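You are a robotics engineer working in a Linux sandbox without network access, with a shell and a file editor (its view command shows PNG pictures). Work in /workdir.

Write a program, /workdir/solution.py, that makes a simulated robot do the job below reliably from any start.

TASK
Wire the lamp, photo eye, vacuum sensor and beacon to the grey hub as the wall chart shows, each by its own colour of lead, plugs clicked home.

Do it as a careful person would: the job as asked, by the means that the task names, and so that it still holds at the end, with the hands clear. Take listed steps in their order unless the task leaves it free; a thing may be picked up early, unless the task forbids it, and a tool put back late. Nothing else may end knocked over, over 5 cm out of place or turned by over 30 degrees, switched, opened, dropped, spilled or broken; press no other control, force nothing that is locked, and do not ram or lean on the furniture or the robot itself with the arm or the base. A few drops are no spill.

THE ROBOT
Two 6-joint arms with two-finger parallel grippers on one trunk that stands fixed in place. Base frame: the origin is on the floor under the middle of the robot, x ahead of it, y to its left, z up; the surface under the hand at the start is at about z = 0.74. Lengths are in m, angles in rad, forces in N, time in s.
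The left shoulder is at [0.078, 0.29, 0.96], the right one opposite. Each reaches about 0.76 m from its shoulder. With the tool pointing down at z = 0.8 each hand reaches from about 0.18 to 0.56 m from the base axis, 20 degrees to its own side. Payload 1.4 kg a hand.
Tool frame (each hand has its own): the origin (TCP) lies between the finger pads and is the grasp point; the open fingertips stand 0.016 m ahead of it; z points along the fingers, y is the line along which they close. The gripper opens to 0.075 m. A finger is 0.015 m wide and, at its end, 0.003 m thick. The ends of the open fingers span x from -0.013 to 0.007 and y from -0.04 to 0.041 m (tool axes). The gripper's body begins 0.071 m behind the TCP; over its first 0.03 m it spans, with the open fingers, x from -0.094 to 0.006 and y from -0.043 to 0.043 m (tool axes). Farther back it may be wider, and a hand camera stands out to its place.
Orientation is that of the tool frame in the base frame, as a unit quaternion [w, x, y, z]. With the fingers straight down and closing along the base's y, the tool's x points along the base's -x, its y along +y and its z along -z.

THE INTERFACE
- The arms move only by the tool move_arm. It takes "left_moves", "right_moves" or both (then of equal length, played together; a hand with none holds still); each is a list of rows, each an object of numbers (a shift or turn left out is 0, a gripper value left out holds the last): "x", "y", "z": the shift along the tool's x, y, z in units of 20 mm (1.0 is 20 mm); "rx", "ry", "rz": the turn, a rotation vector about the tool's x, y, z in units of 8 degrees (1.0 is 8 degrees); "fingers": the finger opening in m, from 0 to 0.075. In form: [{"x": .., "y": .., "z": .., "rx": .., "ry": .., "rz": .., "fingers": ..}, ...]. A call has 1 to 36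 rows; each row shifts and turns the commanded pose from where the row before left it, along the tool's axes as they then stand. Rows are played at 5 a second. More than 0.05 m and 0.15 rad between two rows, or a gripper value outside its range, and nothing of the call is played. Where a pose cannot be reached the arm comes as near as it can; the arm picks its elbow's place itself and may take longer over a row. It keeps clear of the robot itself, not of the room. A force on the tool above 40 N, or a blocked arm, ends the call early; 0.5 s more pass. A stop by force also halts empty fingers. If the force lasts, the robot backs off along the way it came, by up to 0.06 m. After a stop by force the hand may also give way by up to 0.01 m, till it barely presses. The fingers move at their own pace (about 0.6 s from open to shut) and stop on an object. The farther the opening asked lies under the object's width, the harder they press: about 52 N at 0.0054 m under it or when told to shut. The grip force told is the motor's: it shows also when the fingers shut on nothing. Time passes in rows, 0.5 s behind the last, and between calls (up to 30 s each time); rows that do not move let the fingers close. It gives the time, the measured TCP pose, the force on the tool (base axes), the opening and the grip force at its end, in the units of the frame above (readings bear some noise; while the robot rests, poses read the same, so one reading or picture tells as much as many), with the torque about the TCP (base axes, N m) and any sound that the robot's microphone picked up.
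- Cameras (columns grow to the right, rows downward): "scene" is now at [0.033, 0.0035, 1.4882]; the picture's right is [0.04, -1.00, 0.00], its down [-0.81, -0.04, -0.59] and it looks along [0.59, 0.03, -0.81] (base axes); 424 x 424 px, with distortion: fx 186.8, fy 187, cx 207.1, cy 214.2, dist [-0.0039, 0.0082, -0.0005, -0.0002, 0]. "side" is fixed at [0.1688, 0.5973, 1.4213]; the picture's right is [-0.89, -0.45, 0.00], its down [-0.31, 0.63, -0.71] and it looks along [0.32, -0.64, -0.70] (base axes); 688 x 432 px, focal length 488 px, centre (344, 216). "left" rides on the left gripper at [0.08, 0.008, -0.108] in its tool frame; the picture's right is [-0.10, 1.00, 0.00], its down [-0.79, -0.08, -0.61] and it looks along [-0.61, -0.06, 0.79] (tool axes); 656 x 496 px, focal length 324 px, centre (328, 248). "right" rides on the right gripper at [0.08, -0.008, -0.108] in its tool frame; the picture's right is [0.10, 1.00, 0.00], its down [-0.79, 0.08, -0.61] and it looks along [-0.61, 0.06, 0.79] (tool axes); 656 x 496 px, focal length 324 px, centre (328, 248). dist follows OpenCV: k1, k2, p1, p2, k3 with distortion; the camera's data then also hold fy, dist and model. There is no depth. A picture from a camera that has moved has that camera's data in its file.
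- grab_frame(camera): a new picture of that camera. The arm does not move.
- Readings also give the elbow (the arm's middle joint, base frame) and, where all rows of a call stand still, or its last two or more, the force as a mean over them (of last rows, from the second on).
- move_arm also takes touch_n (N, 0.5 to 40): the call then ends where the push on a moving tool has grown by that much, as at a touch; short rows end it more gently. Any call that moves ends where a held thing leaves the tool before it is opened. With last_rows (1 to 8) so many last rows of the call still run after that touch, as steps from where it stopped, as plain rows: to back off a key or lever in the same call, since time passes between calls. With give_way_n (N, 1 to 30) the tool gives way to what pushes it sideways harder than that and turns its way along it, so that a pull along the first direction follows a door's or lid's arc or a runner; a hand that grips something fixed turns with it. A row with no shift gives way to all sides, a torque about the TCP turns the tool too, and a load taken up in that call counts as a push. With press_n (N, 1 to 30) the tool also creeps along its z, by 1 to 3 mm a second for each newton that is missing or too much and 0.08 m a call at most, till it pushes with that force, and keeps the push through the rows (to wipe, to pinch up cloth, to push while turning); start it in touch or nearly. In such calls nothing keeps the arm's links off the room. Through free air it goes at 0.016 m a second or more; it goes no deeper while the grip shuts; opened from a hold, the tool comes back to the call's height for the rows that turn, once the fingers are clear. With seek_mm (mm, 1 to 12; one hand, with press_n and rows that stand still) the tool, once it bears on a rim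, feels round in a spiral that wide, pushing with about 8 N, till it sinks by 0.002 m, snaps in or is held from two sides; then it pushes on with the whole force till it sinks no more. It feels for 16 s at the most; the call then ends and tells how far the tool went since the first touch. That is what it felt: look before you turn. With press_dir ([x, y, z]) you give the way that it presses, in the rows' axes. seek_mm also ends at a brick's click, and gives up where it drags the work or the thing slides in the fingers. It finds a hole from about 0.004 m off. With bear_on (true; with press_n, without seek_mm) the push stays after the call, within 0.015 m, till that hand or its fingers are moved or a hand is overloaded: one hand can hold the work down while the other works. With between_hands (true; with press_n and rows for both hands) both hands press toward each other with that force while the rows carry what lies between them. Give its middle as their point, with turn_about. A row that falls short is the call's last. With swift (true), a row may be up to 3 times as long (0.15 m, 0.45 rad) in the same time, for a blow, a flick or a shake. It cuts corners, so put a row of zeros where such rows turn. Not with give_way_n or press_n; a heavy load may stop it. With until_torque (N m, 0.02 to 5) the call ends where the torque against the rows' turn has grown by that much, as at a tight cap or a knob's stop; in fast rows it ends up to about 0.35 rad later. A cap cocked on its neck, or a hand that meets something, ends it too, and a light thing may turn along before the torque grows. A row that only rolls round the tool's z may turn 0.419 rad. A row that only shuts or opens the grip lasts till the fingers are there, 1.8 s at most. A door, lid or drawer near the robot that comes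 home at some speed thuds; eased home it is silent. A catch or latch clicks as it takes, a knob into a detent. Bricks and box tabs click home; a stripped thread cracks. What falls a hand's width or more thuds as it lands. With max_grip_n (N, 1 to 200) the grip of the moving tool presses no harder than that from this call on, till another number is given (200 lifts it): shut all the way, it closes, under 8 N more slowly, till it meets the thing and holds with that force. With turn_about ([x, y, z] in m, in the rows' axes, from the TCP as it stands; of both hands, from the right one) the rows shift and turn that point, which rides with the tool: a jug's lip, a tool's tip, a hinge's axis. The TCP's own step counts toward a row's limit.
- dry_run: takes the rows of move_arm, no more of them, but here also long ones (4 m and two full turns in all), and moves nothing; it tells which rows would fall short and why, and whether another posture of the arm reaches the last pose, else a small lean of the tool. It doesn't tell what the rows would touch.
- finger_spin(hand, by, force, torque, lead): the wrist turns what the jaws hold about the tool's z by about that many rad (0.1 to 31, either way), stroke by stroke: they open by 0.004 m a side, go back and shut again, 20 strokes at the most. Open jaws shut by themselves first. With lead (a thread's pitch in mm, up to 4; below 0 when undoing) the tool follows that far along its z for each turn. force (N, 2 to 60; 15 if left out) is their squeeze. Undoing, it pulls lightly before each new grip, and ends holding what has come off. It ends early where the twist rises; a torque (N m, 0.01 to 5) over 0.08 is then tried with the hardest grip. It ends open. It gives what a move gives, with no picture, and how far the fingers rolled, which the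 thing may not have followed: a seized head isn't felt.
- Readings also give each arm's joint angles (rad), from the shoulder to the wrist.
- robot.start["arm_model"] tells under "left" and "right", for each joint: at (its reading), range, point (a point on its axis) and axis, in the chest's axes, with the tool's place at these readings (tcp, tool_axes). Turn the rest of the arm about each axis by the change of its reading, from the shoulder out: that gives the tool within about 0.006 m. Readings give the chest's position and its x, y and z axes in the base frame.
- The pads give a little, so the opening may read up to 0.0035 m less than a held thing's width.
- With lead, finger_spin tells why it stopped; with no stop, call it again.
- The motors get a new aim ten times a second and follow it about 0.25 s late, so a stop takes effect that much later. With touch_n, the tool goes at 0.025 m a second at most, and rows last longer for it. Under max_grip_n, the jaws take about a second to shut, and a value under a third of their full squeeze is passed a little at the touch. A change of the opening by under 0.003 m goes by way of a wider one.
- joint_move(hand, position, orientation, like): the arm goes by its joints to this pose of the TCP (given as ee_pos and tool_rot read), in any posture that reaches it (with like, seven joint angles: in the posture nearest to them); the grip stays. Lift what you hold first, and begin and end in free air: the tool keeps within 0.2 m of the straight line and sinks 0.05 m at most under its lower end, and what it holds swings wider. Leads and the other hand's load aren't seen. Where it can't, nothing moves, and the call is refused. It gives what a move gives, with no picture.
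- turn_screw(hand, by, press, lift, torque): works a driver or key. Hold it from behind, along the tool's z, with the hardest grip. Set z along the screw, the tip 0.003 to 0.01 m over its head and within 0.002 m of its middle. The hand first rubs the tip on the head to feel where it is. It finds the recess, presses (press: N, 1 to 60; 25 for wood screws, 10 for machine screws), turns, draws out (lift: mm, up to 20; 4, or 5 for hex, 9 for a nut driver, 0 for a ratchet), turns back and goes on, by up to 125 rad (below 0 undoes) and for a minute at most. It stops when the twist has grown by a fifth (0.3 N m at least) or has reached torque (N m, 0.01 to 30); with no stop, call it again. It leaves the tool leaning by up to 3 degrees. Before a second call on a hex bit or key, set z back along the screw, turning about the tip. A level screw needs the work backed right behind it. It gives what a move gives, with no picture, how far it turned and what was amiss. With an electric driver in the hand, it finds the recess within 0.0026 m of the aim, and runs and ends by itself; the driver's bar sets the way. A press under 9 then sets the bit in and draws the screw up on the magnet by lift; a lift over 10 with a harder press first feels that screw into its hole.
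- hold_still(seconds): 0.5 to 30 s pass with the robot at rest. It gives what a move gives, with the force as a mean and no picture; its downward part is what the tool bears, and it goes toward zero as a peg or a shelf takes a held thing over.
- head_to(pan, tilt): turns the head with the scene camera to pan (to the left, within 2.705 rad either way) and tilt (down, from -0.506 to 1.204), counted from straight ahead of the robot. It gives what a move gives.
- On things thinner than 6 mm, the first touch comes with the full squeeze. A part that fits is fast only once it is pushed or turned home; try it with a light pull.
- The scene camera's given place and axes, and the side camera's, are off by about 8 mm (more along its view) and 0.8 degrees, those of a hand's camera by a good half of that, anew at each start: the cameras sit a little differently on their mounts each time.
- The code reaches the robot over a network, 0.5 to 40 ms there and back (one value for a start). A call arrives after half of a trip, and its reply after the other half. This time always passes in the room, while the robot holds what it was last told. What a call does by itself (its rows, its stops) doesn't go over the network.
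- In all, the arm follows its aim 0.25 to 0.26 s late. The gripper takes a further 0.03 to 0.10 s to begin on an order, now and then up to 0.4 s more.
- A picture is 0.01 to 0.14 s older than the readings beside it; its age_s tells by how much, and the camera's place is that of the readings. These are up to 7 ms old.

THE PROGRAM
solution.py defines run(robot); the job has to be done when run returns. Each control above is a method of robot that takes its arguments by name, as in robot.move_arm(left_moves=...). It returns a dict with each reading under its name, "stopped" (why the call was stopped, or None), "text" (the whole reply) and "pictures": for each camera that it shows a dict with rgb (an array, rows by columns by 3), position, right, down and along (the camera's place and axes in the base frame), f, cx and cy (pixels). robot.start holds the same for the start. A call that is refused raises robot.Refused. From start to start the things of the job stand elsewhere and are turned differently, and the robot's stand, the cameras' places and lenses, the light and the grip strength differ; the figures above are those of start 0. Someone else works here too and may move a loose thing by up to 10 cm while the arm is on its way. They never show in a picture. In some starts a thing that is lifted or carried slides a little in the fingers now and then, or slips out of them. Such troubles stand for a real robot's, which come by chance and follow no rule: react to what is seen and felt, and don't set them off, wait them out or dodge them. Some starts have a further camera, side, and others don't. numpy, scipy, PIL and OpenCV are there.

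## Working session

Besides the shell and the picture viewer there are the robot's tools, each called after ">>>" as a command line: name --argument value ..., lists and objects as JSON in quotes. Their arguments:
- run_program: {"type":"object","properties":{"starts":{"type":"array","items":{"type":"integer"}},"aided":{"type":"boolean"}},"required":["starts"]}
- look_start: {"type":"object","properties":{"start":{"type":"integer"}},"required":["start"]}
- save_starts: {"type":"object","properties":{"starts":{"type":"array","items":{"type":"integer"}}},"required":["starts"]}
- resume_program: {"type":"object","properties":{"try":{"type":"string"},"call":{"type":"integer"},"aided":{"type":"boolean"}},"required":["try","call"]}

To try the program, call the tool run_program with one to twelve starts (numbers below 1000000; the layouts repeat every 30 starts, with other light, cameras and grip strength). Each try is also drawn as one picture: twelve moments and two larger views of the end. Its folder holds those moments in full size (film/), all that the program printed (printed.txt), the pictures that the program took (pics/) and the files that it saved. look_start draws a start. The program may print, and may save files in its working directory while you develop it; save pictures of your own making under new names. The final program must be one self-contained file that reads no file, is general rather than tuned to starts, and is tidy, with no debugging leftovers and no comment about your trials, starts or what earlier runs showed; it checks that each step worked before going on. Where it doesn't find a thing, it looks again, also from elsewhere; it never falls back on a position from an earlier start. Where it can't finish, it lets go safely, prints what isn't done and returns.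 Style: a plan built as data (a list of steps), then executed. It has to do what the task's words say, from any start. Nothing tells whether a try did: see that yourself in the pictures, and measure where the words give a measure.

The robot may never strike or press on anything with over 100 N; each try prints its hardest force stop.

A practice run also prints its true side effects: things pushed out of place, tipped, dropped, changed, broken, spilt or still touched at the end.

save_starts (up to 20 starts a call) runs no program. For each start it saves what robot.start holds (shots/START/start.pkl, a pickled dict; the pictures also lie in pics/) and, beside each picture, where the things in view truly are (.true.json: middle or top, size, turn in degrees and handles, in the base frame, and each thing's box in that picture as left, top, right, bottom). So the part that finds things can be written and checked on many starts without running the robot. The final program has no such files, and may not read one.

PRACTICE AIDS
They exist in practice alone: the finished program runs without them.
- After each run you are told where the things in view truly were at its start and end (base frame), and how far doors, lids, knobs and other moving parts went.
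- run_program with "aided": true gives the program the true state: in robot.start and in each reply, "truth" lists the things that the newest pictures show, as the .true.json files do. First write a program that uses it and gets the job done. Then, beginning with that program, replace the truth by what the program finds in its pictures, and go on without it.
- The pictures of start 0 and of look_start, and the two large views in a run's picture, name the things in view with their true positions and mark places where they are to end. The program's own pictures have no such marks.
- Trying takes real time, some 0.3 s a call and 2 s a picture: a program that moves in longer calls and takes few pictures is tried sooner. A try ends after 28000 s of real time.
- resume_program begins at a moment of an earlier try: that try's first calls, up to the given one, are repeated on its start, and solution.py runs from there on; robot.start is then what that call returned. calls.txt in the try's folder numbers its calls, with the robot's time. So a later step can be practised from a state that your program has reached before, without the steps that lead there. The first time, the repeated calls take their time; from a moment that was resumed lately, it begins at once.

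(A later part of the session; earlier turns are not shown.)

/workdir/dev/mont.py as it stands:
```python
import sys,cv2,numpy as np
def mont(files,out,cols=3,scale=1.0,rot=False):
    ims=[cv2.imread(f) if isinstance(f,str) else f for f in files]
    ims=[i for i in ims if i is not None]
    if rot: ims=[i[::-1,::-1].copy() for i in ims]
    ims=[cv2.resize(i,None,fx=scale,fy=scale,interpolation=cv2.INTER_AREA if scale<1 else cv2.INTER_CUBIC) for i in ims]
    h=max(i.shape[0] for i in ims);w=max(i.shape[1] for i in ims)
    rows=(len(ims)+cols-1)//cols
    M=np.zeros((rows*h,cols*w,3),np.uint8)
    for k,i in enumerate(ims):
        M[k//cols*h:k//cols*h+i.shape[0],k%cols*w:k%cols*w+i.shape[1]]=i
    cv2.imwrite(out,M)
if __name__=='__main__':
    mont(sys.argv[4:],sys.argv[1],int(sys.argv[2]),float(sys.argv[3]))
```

View /workdir/pics/m1.png

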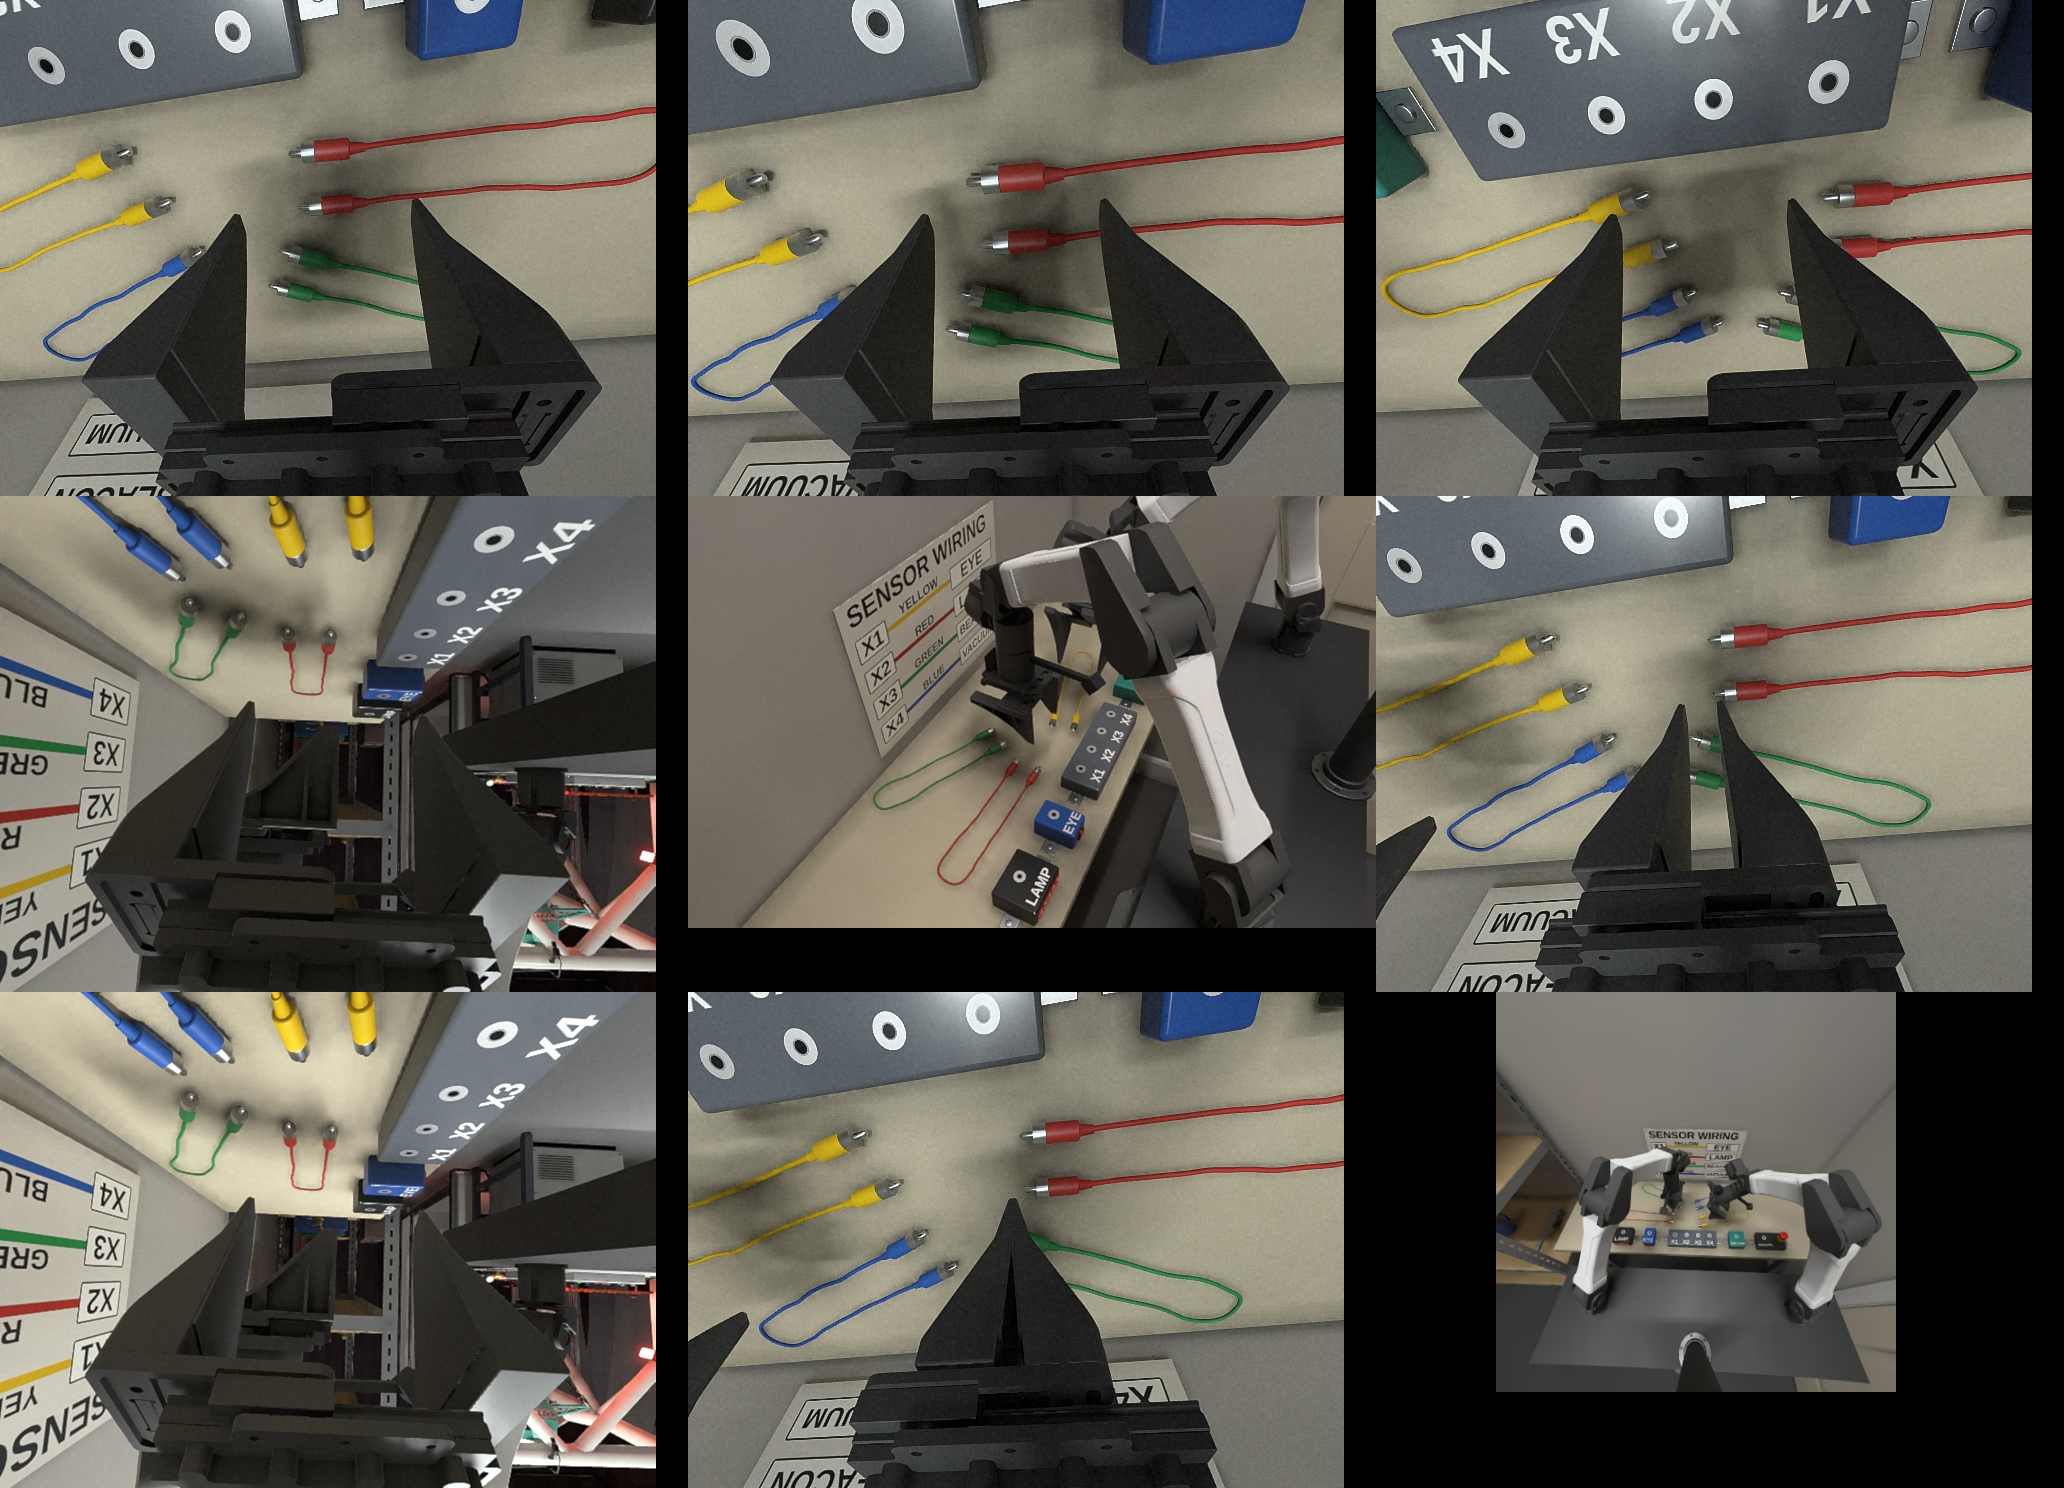

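```bash
cd /workdir; cat > dev/zoom.py <<'E'
import sys,cv2,numpy as np
sys.path.insert(0,'/workdir/dev')
from mont import mont
def crop(f,x0,y0,x1,y1,s):
    im=cv2.imread(f)[y0:y1,x0:x1]
    im=cv2.resize(im,None,fx=s,fy=s,interpolation=cv2.INTER_CUBIC)
    for x in range((x0+9)//10*10,x1,10):
        X=int((x-x0+.5)*s);cv2.line(im,(X,0),(X,8),(0,255,255),1); cv2.putText(im,str(x),(X-10,20),0,0.35,(0,255,255))
    for y in range((y0+9)//10*10,y1,10):
        Y=int((y-y0+.5)*s);cv2.line(im,(0,Y),(8,Y),(0,255,255),1); cv2.putText(im,str(y),(10,Y+4),0,0.35,(0,255,255))
    return im
E
python3 - <<'E'
import sys;sys.path.insert(0,'dev')
from zoom import *
d='runs/003_start0/pics/'
g=crop(d+'030_right.png',230,210,390,400,4); g=(255*(g/255.)**0.5).astype(np.uint8)
mont([crop(d+'008_left.png',270,150,400,270,6),crop(d+'008_left.png',10,0,240,100,3.4),g,crop(d+'035_right.png',100,0,400,150,2.6)],'pics/m1.png',2)
E
```

```text
(no output)
```

View /workdir/pics/m1.png

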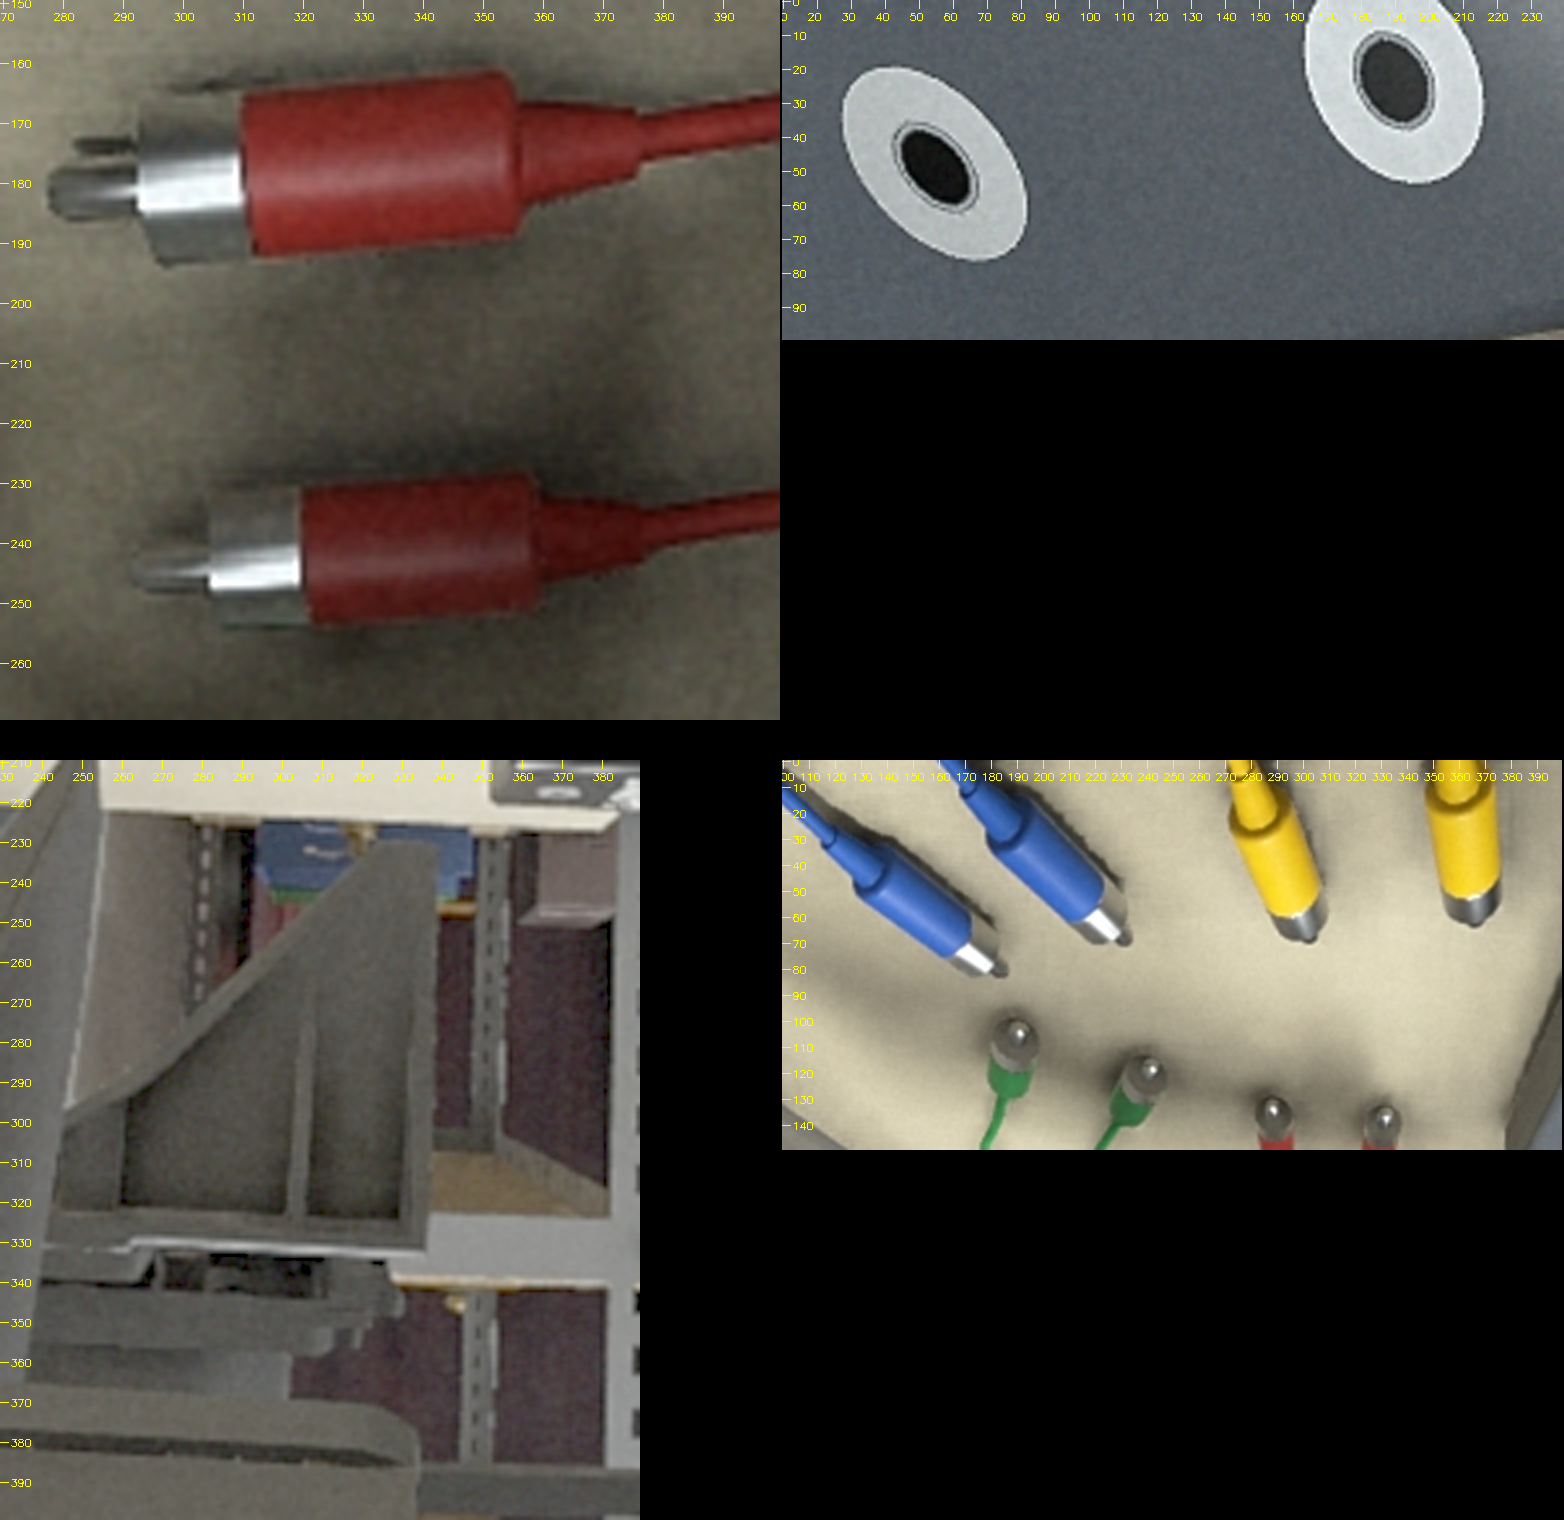

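```bash
cd /workdir; cat > dev/geo.py <<'E'
import numpy as np,cv2,json,pickle,glob
from scipy.spatial.transform import Rotation as Rot
from scipy.optimize import least_squares
np.set_printoptions(precision=4, suppress=True, linewidth=200)
def load(f):
    c=json.load(open(f[:-4]+'.json')); c={k:(np.array(v) if isinstance(v,list) else v) for k,v in c.items()}
    c['rgb']=cv2.imread(f)[:,:,::-1].copy(); return c
def CR(c): return np.stack([c['right'],c['down'],c['along']],1)
def proj(c,P):
    q=(np.asarray(P)-c['position'])@CR(c); x=q[...,0]/q[...,2]; y=q[...,1]/q[...,2]
    if 'dist' in c:
        k1,k2,p1,p2,k3=c['dist']; r=x*x+y*y; s=1+k1*r+k2*r*r+k3*r**3
        x,y=x*s+2*p1*x*y+p2*(r+2*x*x),y*s+p1*(r+2*y*y)+2*p2*x*y
    return np.stack([c['f']*x+c['cx'],c.get('fy',c['f'])*y+c['cy']],-1)
def back(c,uv,z):
    uv=np.array(uv,float); d=np.concatenate([(uv-[c['cx'],c['cy']])/c['f'],np.ones(uv.shape[:-1]+(1,))],-1)@CR(c).T
    return c['position']+d*((z-c['position'][2])/d[...,2:])
def ortho(c,z,x0=0.1,x1=0.75,y0=-0.5,y1=0.5,res=0.001):
    X,Y=np.meshgrid(np.arange(x1,x0,-res),np.arange(y1,y0,-res),indexing='ij')
    uv=proj(c,np.stack([X,Y,X*0+z],-1)).astype(np.float32)
    return cv2.remap(c['rgb'][:,:,::-1].copy(),uv[...,0],uv[...,1],cv2.INTER_CUBIC)
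def rings(c):
    g=c['rgb'].min(2); out=[]
    for th in range(70,230,15):
        cs,h=cv2.findContours((g>th).astype(np.uint8),cv2.RETR_CCOMP,cv2.CHAIN_APPROX_NONE)
        for i,k in enumerate(cs):
            if h[0][i][3]>=0 or h[0][i][2]<0 or len(k)<20: continue
            e=cv2.fitEllipse(k); A=cv2.contourArea(k)
            if abs(A/(np.pi*e[1][0]*e[1][1]/4)-1)>0.03: continue
            j=h[0][i][2]; best=None
            while j>=0:
                if best is None or len(cs[j])>len(best): best=cs[j]
                j=h[0][j][0]
            m=best[:,0].mean(0)
            if np.linalg.norm(m-e[0])>0.08*max(e[1]) or not .06<cv2.contourArea(best)/A<.4: continue
            out.append([*e[0],*e[1]])
    G=[]
    for o in out:
        for g_ in G:
            if np.hypot(g_[0][0]-o[0],g_[0][1]-o[1])<3: g_.append(o);break
        else: G.append([o])
    return np.array(sorted([np.median(g_,0).tolist() for g_ in G if len(g_)>1]))
E
python3 - <<'E'
import sys;sys.path.insert(0,'dev')
from geo import *
d='runs/003_start0/pics/'
T=json.load(open('shots/0/pics/000_left.true.json'))['things']
PL=[]
for t in T:
    if 'lead' in t['name']: cs=np.array(t['corners'])
    else:
        c=np.array(t['centre']); k=cs[np.argmin(np.linalg.norm(cs-c,axis=1))]; u=(c-k)/np.linalg.norm(c-k); PL.append((t['name'][0],c-0.003*u+[0,0,0.0003],u))
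H={'r':(0,10),'y':(23,6),'g':(66,14),'b':(110,8)}
obs=[];cams=[]
for f in ['000_left','000_right','005_left','008_left','025_left','030_right','034_left','037_left']:
    c=load(d+f+'.png') if f[:3]!='000' else load('shots/0/pics/'+f+'.png')
    hsv=cv2.cvtColor(c['rgb'],cv2.COLOR_RGB2HSV).astype(int); pts=[]
    for n,P,u in PL:
        uv=proj(c,P); r=c['f']*0.007/((P-c['position'])@c['along'])
        m=((np.abs((hsv[...,0]-H[n][0]+90)%180-90)<H[n][1])&(hsv[...,1]>120)&(hsv[...,2]>35)).astype(np.uint8)
        dt=cv2.distanceTransform(m,cv2.DIST_L2,5)
        N,L,st,ce=cv2.connectedComponentsWithStats((dt>0.8*r).astype(np.uint8))
        if N<2: continue
        k=1+np.argmin(np.linalg.norm(ce[1:]-uv,axis=1))
        print(f,n,uv.round(1),(ce[k]-uv).round(1),st[k,4])
    print(f,rings(c))
E
```

```text
000_left y [201.3 226.2] [5.5 5.1] 28
000_left y [180.5 197.3] [4.9 6.1] 39
000_left g [298.6 279.1] [ 25.4 -18.1] 1
000_left b [240.8 279.1] [9.2 3.4] 2
000_left b [220.3 258.7] [ 177.5 -132.5] 1307
000_left [[ 23.9917 180.0642  10.9292  20.6075]
 [131.1499 163.683   13.0435  19.3554]
 [178.7173 156.9656  14.0916  19.064 ]
 [228.1391 150.0509  15.2212  18.6838]
 [278.9812 142.8583  16.4777  18.2209]
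 [398.7007 129.0784  17.4916  20.0655]
 [535.6305 110.0374  16.5686  24.291 ]]
000_right y [420.1 225.5] [  2.7 -29.6] 66
000_right y [421.3 195. ] [1.4 0.9] 66
000_right r [532.3 242.7] [ 8.  -2.4] 17
000_right r [550.6 215.5] [ 7.5 -3.5] 27
000_right g [471.8 288.8] [ 32.7 -18.3] 4
000_right g [495.6 270. ] [7.9 0. ] 2
000_right b [419.  281.1] [ 227.5 -119.4] 871
000_right b [414.5 258.9] [232.4 -97.1] 832
000_right [[176.1009 134.3396  15.7472  20.3388]
 [302.5942 144.2753  17.214   17.7556]
 [421.452  150.2209  15.2961  18.2433]
 [471.3903 153.3527  14.3791  18.8414]
 [520.4274 156.4314  13.5403  19.4174]
 [568.5652 159.4738  12.7238  19.9335]]
005_left y [133.2 207. ] [0.6 8.3] 54
005_left y [ 90.9 156.2] [-0.  11.5] 79
005_left b [204.5 290.2] [-32.  -23.1] 31
005_left b [170.  259.5] [2.2 7.8] 20
005_left [[ 45.9238  65.1772  26.3223  44.2893]
 [136.1511  48.6386  29.9358  43.3633]
 [232.3317  31.1232  33.5131  42.9688]]
008_left y [ 90.8 243.8] [-3.3  9.3] 58
008_left y [ 30.4 185. ] [-3.9 13.5] 87
008_left g [287.3 333.4] [ 14.7 -34.4] 1
008_left b [185.  333.1] [ 282.  -321.1] 3
008_left b [141.5 301. ] [ 391.7 -277.4] 5847
008_left [[ 54.4063  47.6351  39.6516  66.3409]
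 [189.9516  24.334   47.4597  60.144 ]]
025_left y [267.5 253.1] [-7.1  2.7] 71
025_left y [238.7 205.8] [-12.8   3.4] 48
025_left r [476.2 251.4] [10.4 -4.2] 96
025_left r [491.2 201.7] [ 7.6 -8. ] 142
025_left g [405.2 330.1] [9.2 1.4] 24
025_left g [430.8 300.2] [-16.8  31.3] 14
025_left b [316.  329.5] [-1.7  3.5] 36
025_left b [289.8 301.4] [-4.   4.3] 24
025_left [[130.0527 129.8175  28.6235  41.9618]
 [229.9726 114.7146  33.3419  40.3779]
 [337.0976  98.7547  37.4035  40.125 ]
 [452.3608  81.4159  36.305   46.3231]]
030_right y [288.8  28. ] [-2.7  5.7] 167
030_right y [364.3  21.1] [-5.2  2.6] 205
030_right r [286.6 143.4] [-285.6  177.6] 3
030_right r [326.7 147.8] [-325.7  173.2] 3
030_right b [144.2  43.5] [ 1.8 11.1] 84
030_right b [198.1  28.4] [-0.9 10.5] 107
030_right [[407.3036 161.0515   6.0485  17.71  ]
 [424.9883 137.1688   8.7474  22.3195]
 [450.8898 101.5813  13.4078  28.7345]
 [493.7472  42.9644  22.4     41.6051]]
034_left y [176.4 197.7] [-0.5  7.1] 75
034_left y [140.8 147.4] [-2.3  9.6] 93
034_left b [237.7 281.5] [2.6 5.7] 18
034_left b [207.  250.4] [1.9 6.9] 23
034_left [[ 27.9001  69.1088  24.4089  41.6981]
 [111.7798  54.0157  27.291   40.8091]
 [200.5623  38.0683  30.4889  40.1083]]
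037_left y [176.5 197.8] [-0.8  7. ] 75
037_left y [141.  147.6] [-2.1  9.3] 96
037_left b [237.8 281.4] [2.6 5.6] 18
037_left b [207.1 250.4] [1.7 6.8] 30
037_left [[ 28.5519  69.2214  24.2436  41.4893]
 [112.244   54.165   27.2215  40.6128]
 [200.8     38.236   30.2415  40.0663]]
```

```bash
cd /workdir; python3 - <<'E'
import sys;sys.path.insert(0,'dev')
from geo import *
S={k:[] for k in 'rgby'}
for i in range(30):
  for cam in ('left','right'):
    c=load(f'shots/{i}/pics/000_{cam}.png'); T=json.load(open(f'shots/{i}/pics/000_{cam}.true.json'))['things']
    hsv=cv2.cvtColor(cv2.GaussianBlur(c['rgb'],(0,0),1),cv2.COLOR_RGB2HSV)
    for t in T:
        if 'plug' in t['name'] and 'box' in t:
            l,tp,r,b=t['box']
            if r-l<30: continue
            p=hsv[tp:b,l:r].reshape(-1,3); p=p[np.argsort(-p[:,1].astype(int))[:len(p)//5]]
            p=p.astype(int); 
            if t['name'][0]=='r': p[:,0]=(p[:,0]+90)%180-90
            S[t['name'][0]].append(np.median(p,0))
for k in S: print(k,len(S[k]),np.percentile(S[k],[0,5,50,95,100],axis=0).T)
E
```

```text
r 102 [[  1.      1.      2.      3.      3.   ]
 [148.    156.525 173.    186.475 193.   ]
 [ 96.    111.    145.    169.975 183.   ]]
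g 78 [[ 59.     64.     67.     69.     70.   ]
 [ 91.    123.275 140.    151.375 158.   ]
 [ 76.     82.85  111.    139.15  142.   ]]
b 73 [[109.  109.  110.  111.  112. ]
 [121.5 142.3 159.  174.  176. ]
 [103.  118.4 147.  169.  183. ]]
y 112 [[ 20.     22.     24.     25.     26.   ]
 [171.    182.55  203.    217.    226.   ]
 [126.    148.825 186.5   221.45  242.5  ]]
```

```bash
cd /workdir; cat > dev/g1.py <<'E'
import sys;sys.path.insert(0,'dev')
from geo import *
from mont import mont
d='runs/003_start0/pics/'
T=json.load(open('shots/0/pics/000_left.true.json'))['things']
PL=[]
for t in T:
    if 'lead' in t['name']: cs=np.array(t['corners'])
    else:
        c=np.array(t['centre']); k=cs[np.argmin(np.linalg.norm(cs-c,axis=1))]; u=(c-k)/np.linalg.norm(c-k); PL.append((t['name'][0],c-0.0035*u+[0,0,0.0003],u))
H={'r':(2,8,120),'y':(24,6,140),'g':(66,14,80),'b':(110,8,110)}
cams=[];obs=[]
ids={'000_left':[6,5,4,3,2,1,0],'000_right':[7,6,5,4,3,2],'005_left':[4,3,2],'008_left':[3],'025_left':[5,4,3,2],'030_right':[2,3,4,5],'034_left':[5,4,3]}
for f in ids:
    c=load(d+f+'.png') if f[:3]!='000' else load('shots/0/pics/'+f+'.png')
    hsv=cv2.cvtColor(cv2.GaussianBlur(c['rgb'],(0,0),.8),cv2.COLOR_RGB2HSV).astype(int); pts=[]
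    for n,P,u in PL:
        uv=proj(c,P); r=c['f']*0.007/((P-c['position'])@c['along'])
        m=((np.abs((hsv[...,0]-H[n][0]+90)%180-90)<H[n][1])&(hsv[...,1]>H[n][2])&(hsv[...,2]>35)).astype(np.uint8)
        dt=cv2.distanceTransform(m,cv2.DIST_L2,5)
        N,L,st,ce=cv2.connectedComponentsWithStats((dt>0.85*r).astype(np.uint8))
        if N<2: continue
        k=1+np.argmin(np.linalg.norm(ce[1:]-uv,axis=1))
        if np.linalg.norm(ce[k]-uv)<16 and st[k,4]>10: pts.append((P,ce[k]))
    cams.append(c); obs.append((pts,rings(c)[:len(ids[f])],ids[f]))
def cam(c,x):
    R=Rot.from_rotvec(x[3:]).as_matrix(); return dict(c,position=c['position']+x[:3],right=R@c['right'],down=R@c['down'],along=R@c['along'],cx=327.5,cy=247.5)
def res(x):
    S=x[:24].reshape(8,3); r=[]
    for i,(c,(pts,rg,id_)) in enumerate(zip(cams,obs)):
        xi=x[24+6*i:30+6*i]; c=cam(c,xi)
        r+= [(proj(c,P)-uv)/1.0 for P,uv in pts]+[(proj(c,S[id_])-rg[:,:2]).ravel()/0.3,xi[:3]/0.006,xi[3:]/0.04]
    return np.concatenate(r)
x0=np.concatenate([np.array([[0.34,y,0.78] for y in (0.28,.18,.09,.05,.01,-.03,-.13,-.22)]).ravel(),np.zeros(6*len(cams))])
s=least_squares(res,x0,loss='soft_l1',x_scale=0.01); print(s.cost); S=s.x[:24].reshape(8,3);print(S,np.linalg.norm(np.diff(S[:,:2],axis=0),axis=1)); X=s.x[24:].reshape(-1,6);print(np.c_[X[:,:3]*1000,np.degrees(X[:,3:])].round(1))
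C=[cam(c,x) for c,x in zip(cams,X)]
pickle.dump(C,open('dev/cams0.pkl','wb'))
mont([ortho(C[0],S[3,2],0.22,0.42,-0.4,0.4,0.0005),ortho(C[1],S[3,2],0.22,0.42,-0.4,0.4,0.0005),ortho(C[0],0.74,0.1,0.75,-0.8,0.8,0.001)],'pics/m1.png',1)
im=np.vstack([ortho(C[0],S[3,2],0.22,0.42,-0.4,0.4,0.0005),ortho(C[1],S[3,2],0.22,0.42,-0.4,0.4,0.0005),ortho(C[0],0.74,0.1,0.75,-0.8,0.8,0.001)]);cv2.imwrite('pics/m1.png',im)
E
python3 dev/g1.py
```

```text
43.91262516772615
[[ 0.35    0.3436  0.7223]
 [ 0.3307  0.2013  0.7713]
 [ 0.3276  0.094   0.7698]
 [ 0.3272  0.0461  0.7699]
 [ 0.327  -0.0018  0.7696]
 [ 0.3267 -0.0499  0.7691]
 [ 0.327  -0.1629  0.7694]
 [ 0.3103 -0.2621  0.8077]] [0.1436 0.1073 0.0479 0.0479 0.0481 0.113  0.1007]
[[  3.3   0.5 -15.4  -0.4  -0.7  -2.8]
 [ -2.5  10.4  -4.5  -0.5   0.3  -2.5]
 [  4.    0.9  -6.9   0.3  -0.1  -3.2]
 [  6.6   3.8  -2.2   0.6   0.7  -3.2]
 [  6.4  10.  -10.9  -0.5  -0.4  -3. ]
 [ -1.2  -0.8  -4.1   0.2   1.1  -1.2]
 [  3.    2.   -8.7   0.1  -0.3  -3.1]]
```

View /workdir/pics/m1.png

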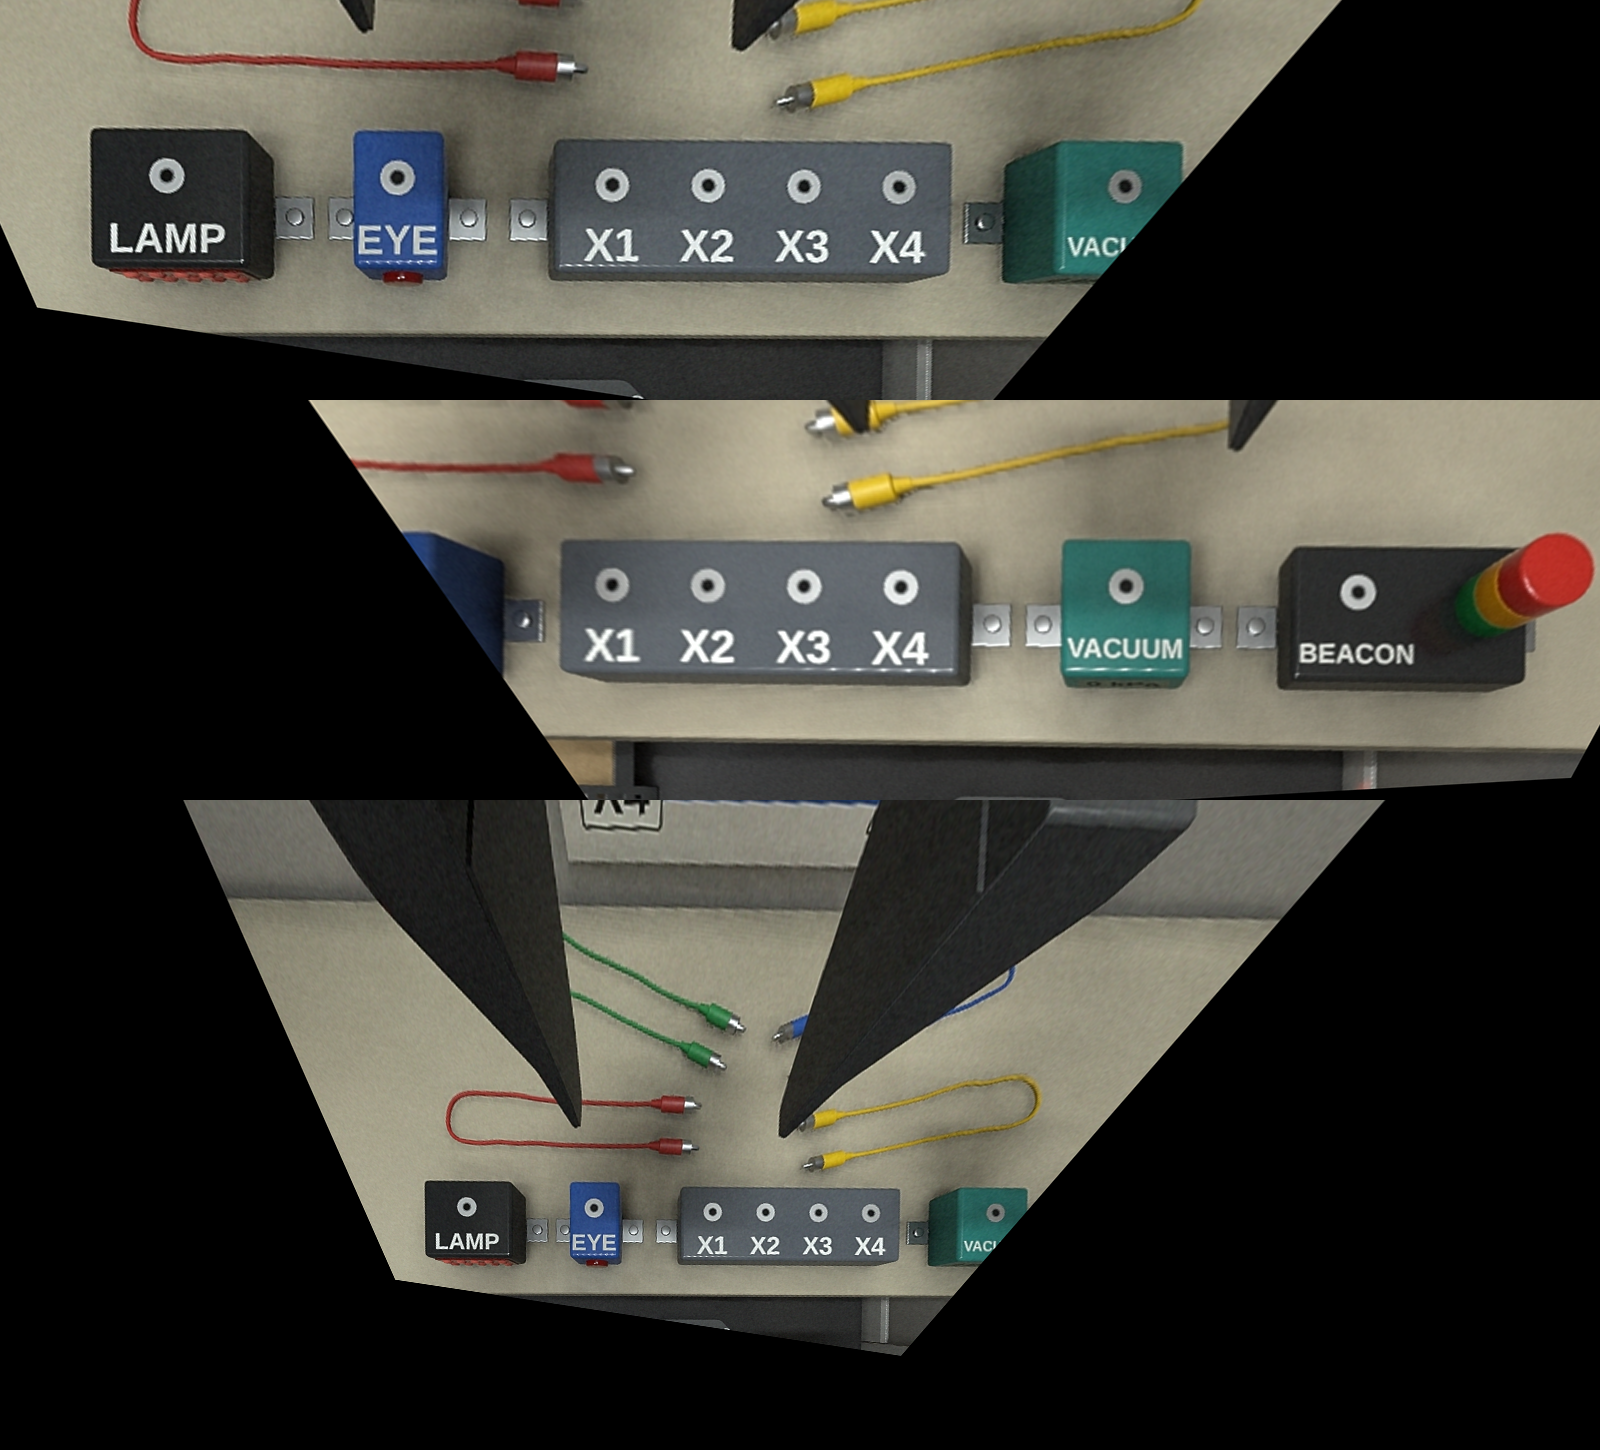

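```bash
cd /workdir; python3 - <<'E'
import sys;sys.path.insert(0,'dev')
from zoom import *
from geo import *
G=lambda g:(255*(g/255.)**0.55).astype(np.uint8)
d='runs/003_start0/pics/'
a=G(crop(d+'005_left.png',70,185,620,496,3))
b=np.hstack([G(crop(d+'005_left.png',210,205,265,275,10)),G(crop(d+'005_left.png',395,190,450,260,10)),G(crop(d+'037_left.png',298,198,353,268,10))])
cv2.imwrite('pics/m1.png',np.vstack([a,b]))
for i in (0,1,2,3,4):
    c=load(f'shots/{i}/pics/000_scene.png')
    if i==0: print(back(c,np.array([[254,351],[42,473],[475,497],[140,348],[420,362]])/1.2,0.893))
    if i==0: print(back(c,np.array([[104,331],[432,340],[380,252],[240,248]])/1.2,0.74))
E
```

```text
[[ 0.1724 -0.0041  0.893 ]
 [-0.0688  0.3982  0.893 ]
 [-0.0648 -0.4195  0.893 ]
 [ 0.1668  0.2846  0.893 ]
 [ 0.1649 -0.4108  0.893 ]]
[[ 0.2491  0.4942  0.74  ]
 [ 0.2677 -0.5828  0.74  ]
 [ 0.624  -0.5213  0.74  ]
 [ 0.6193  0.0657  0.74  ]]
```

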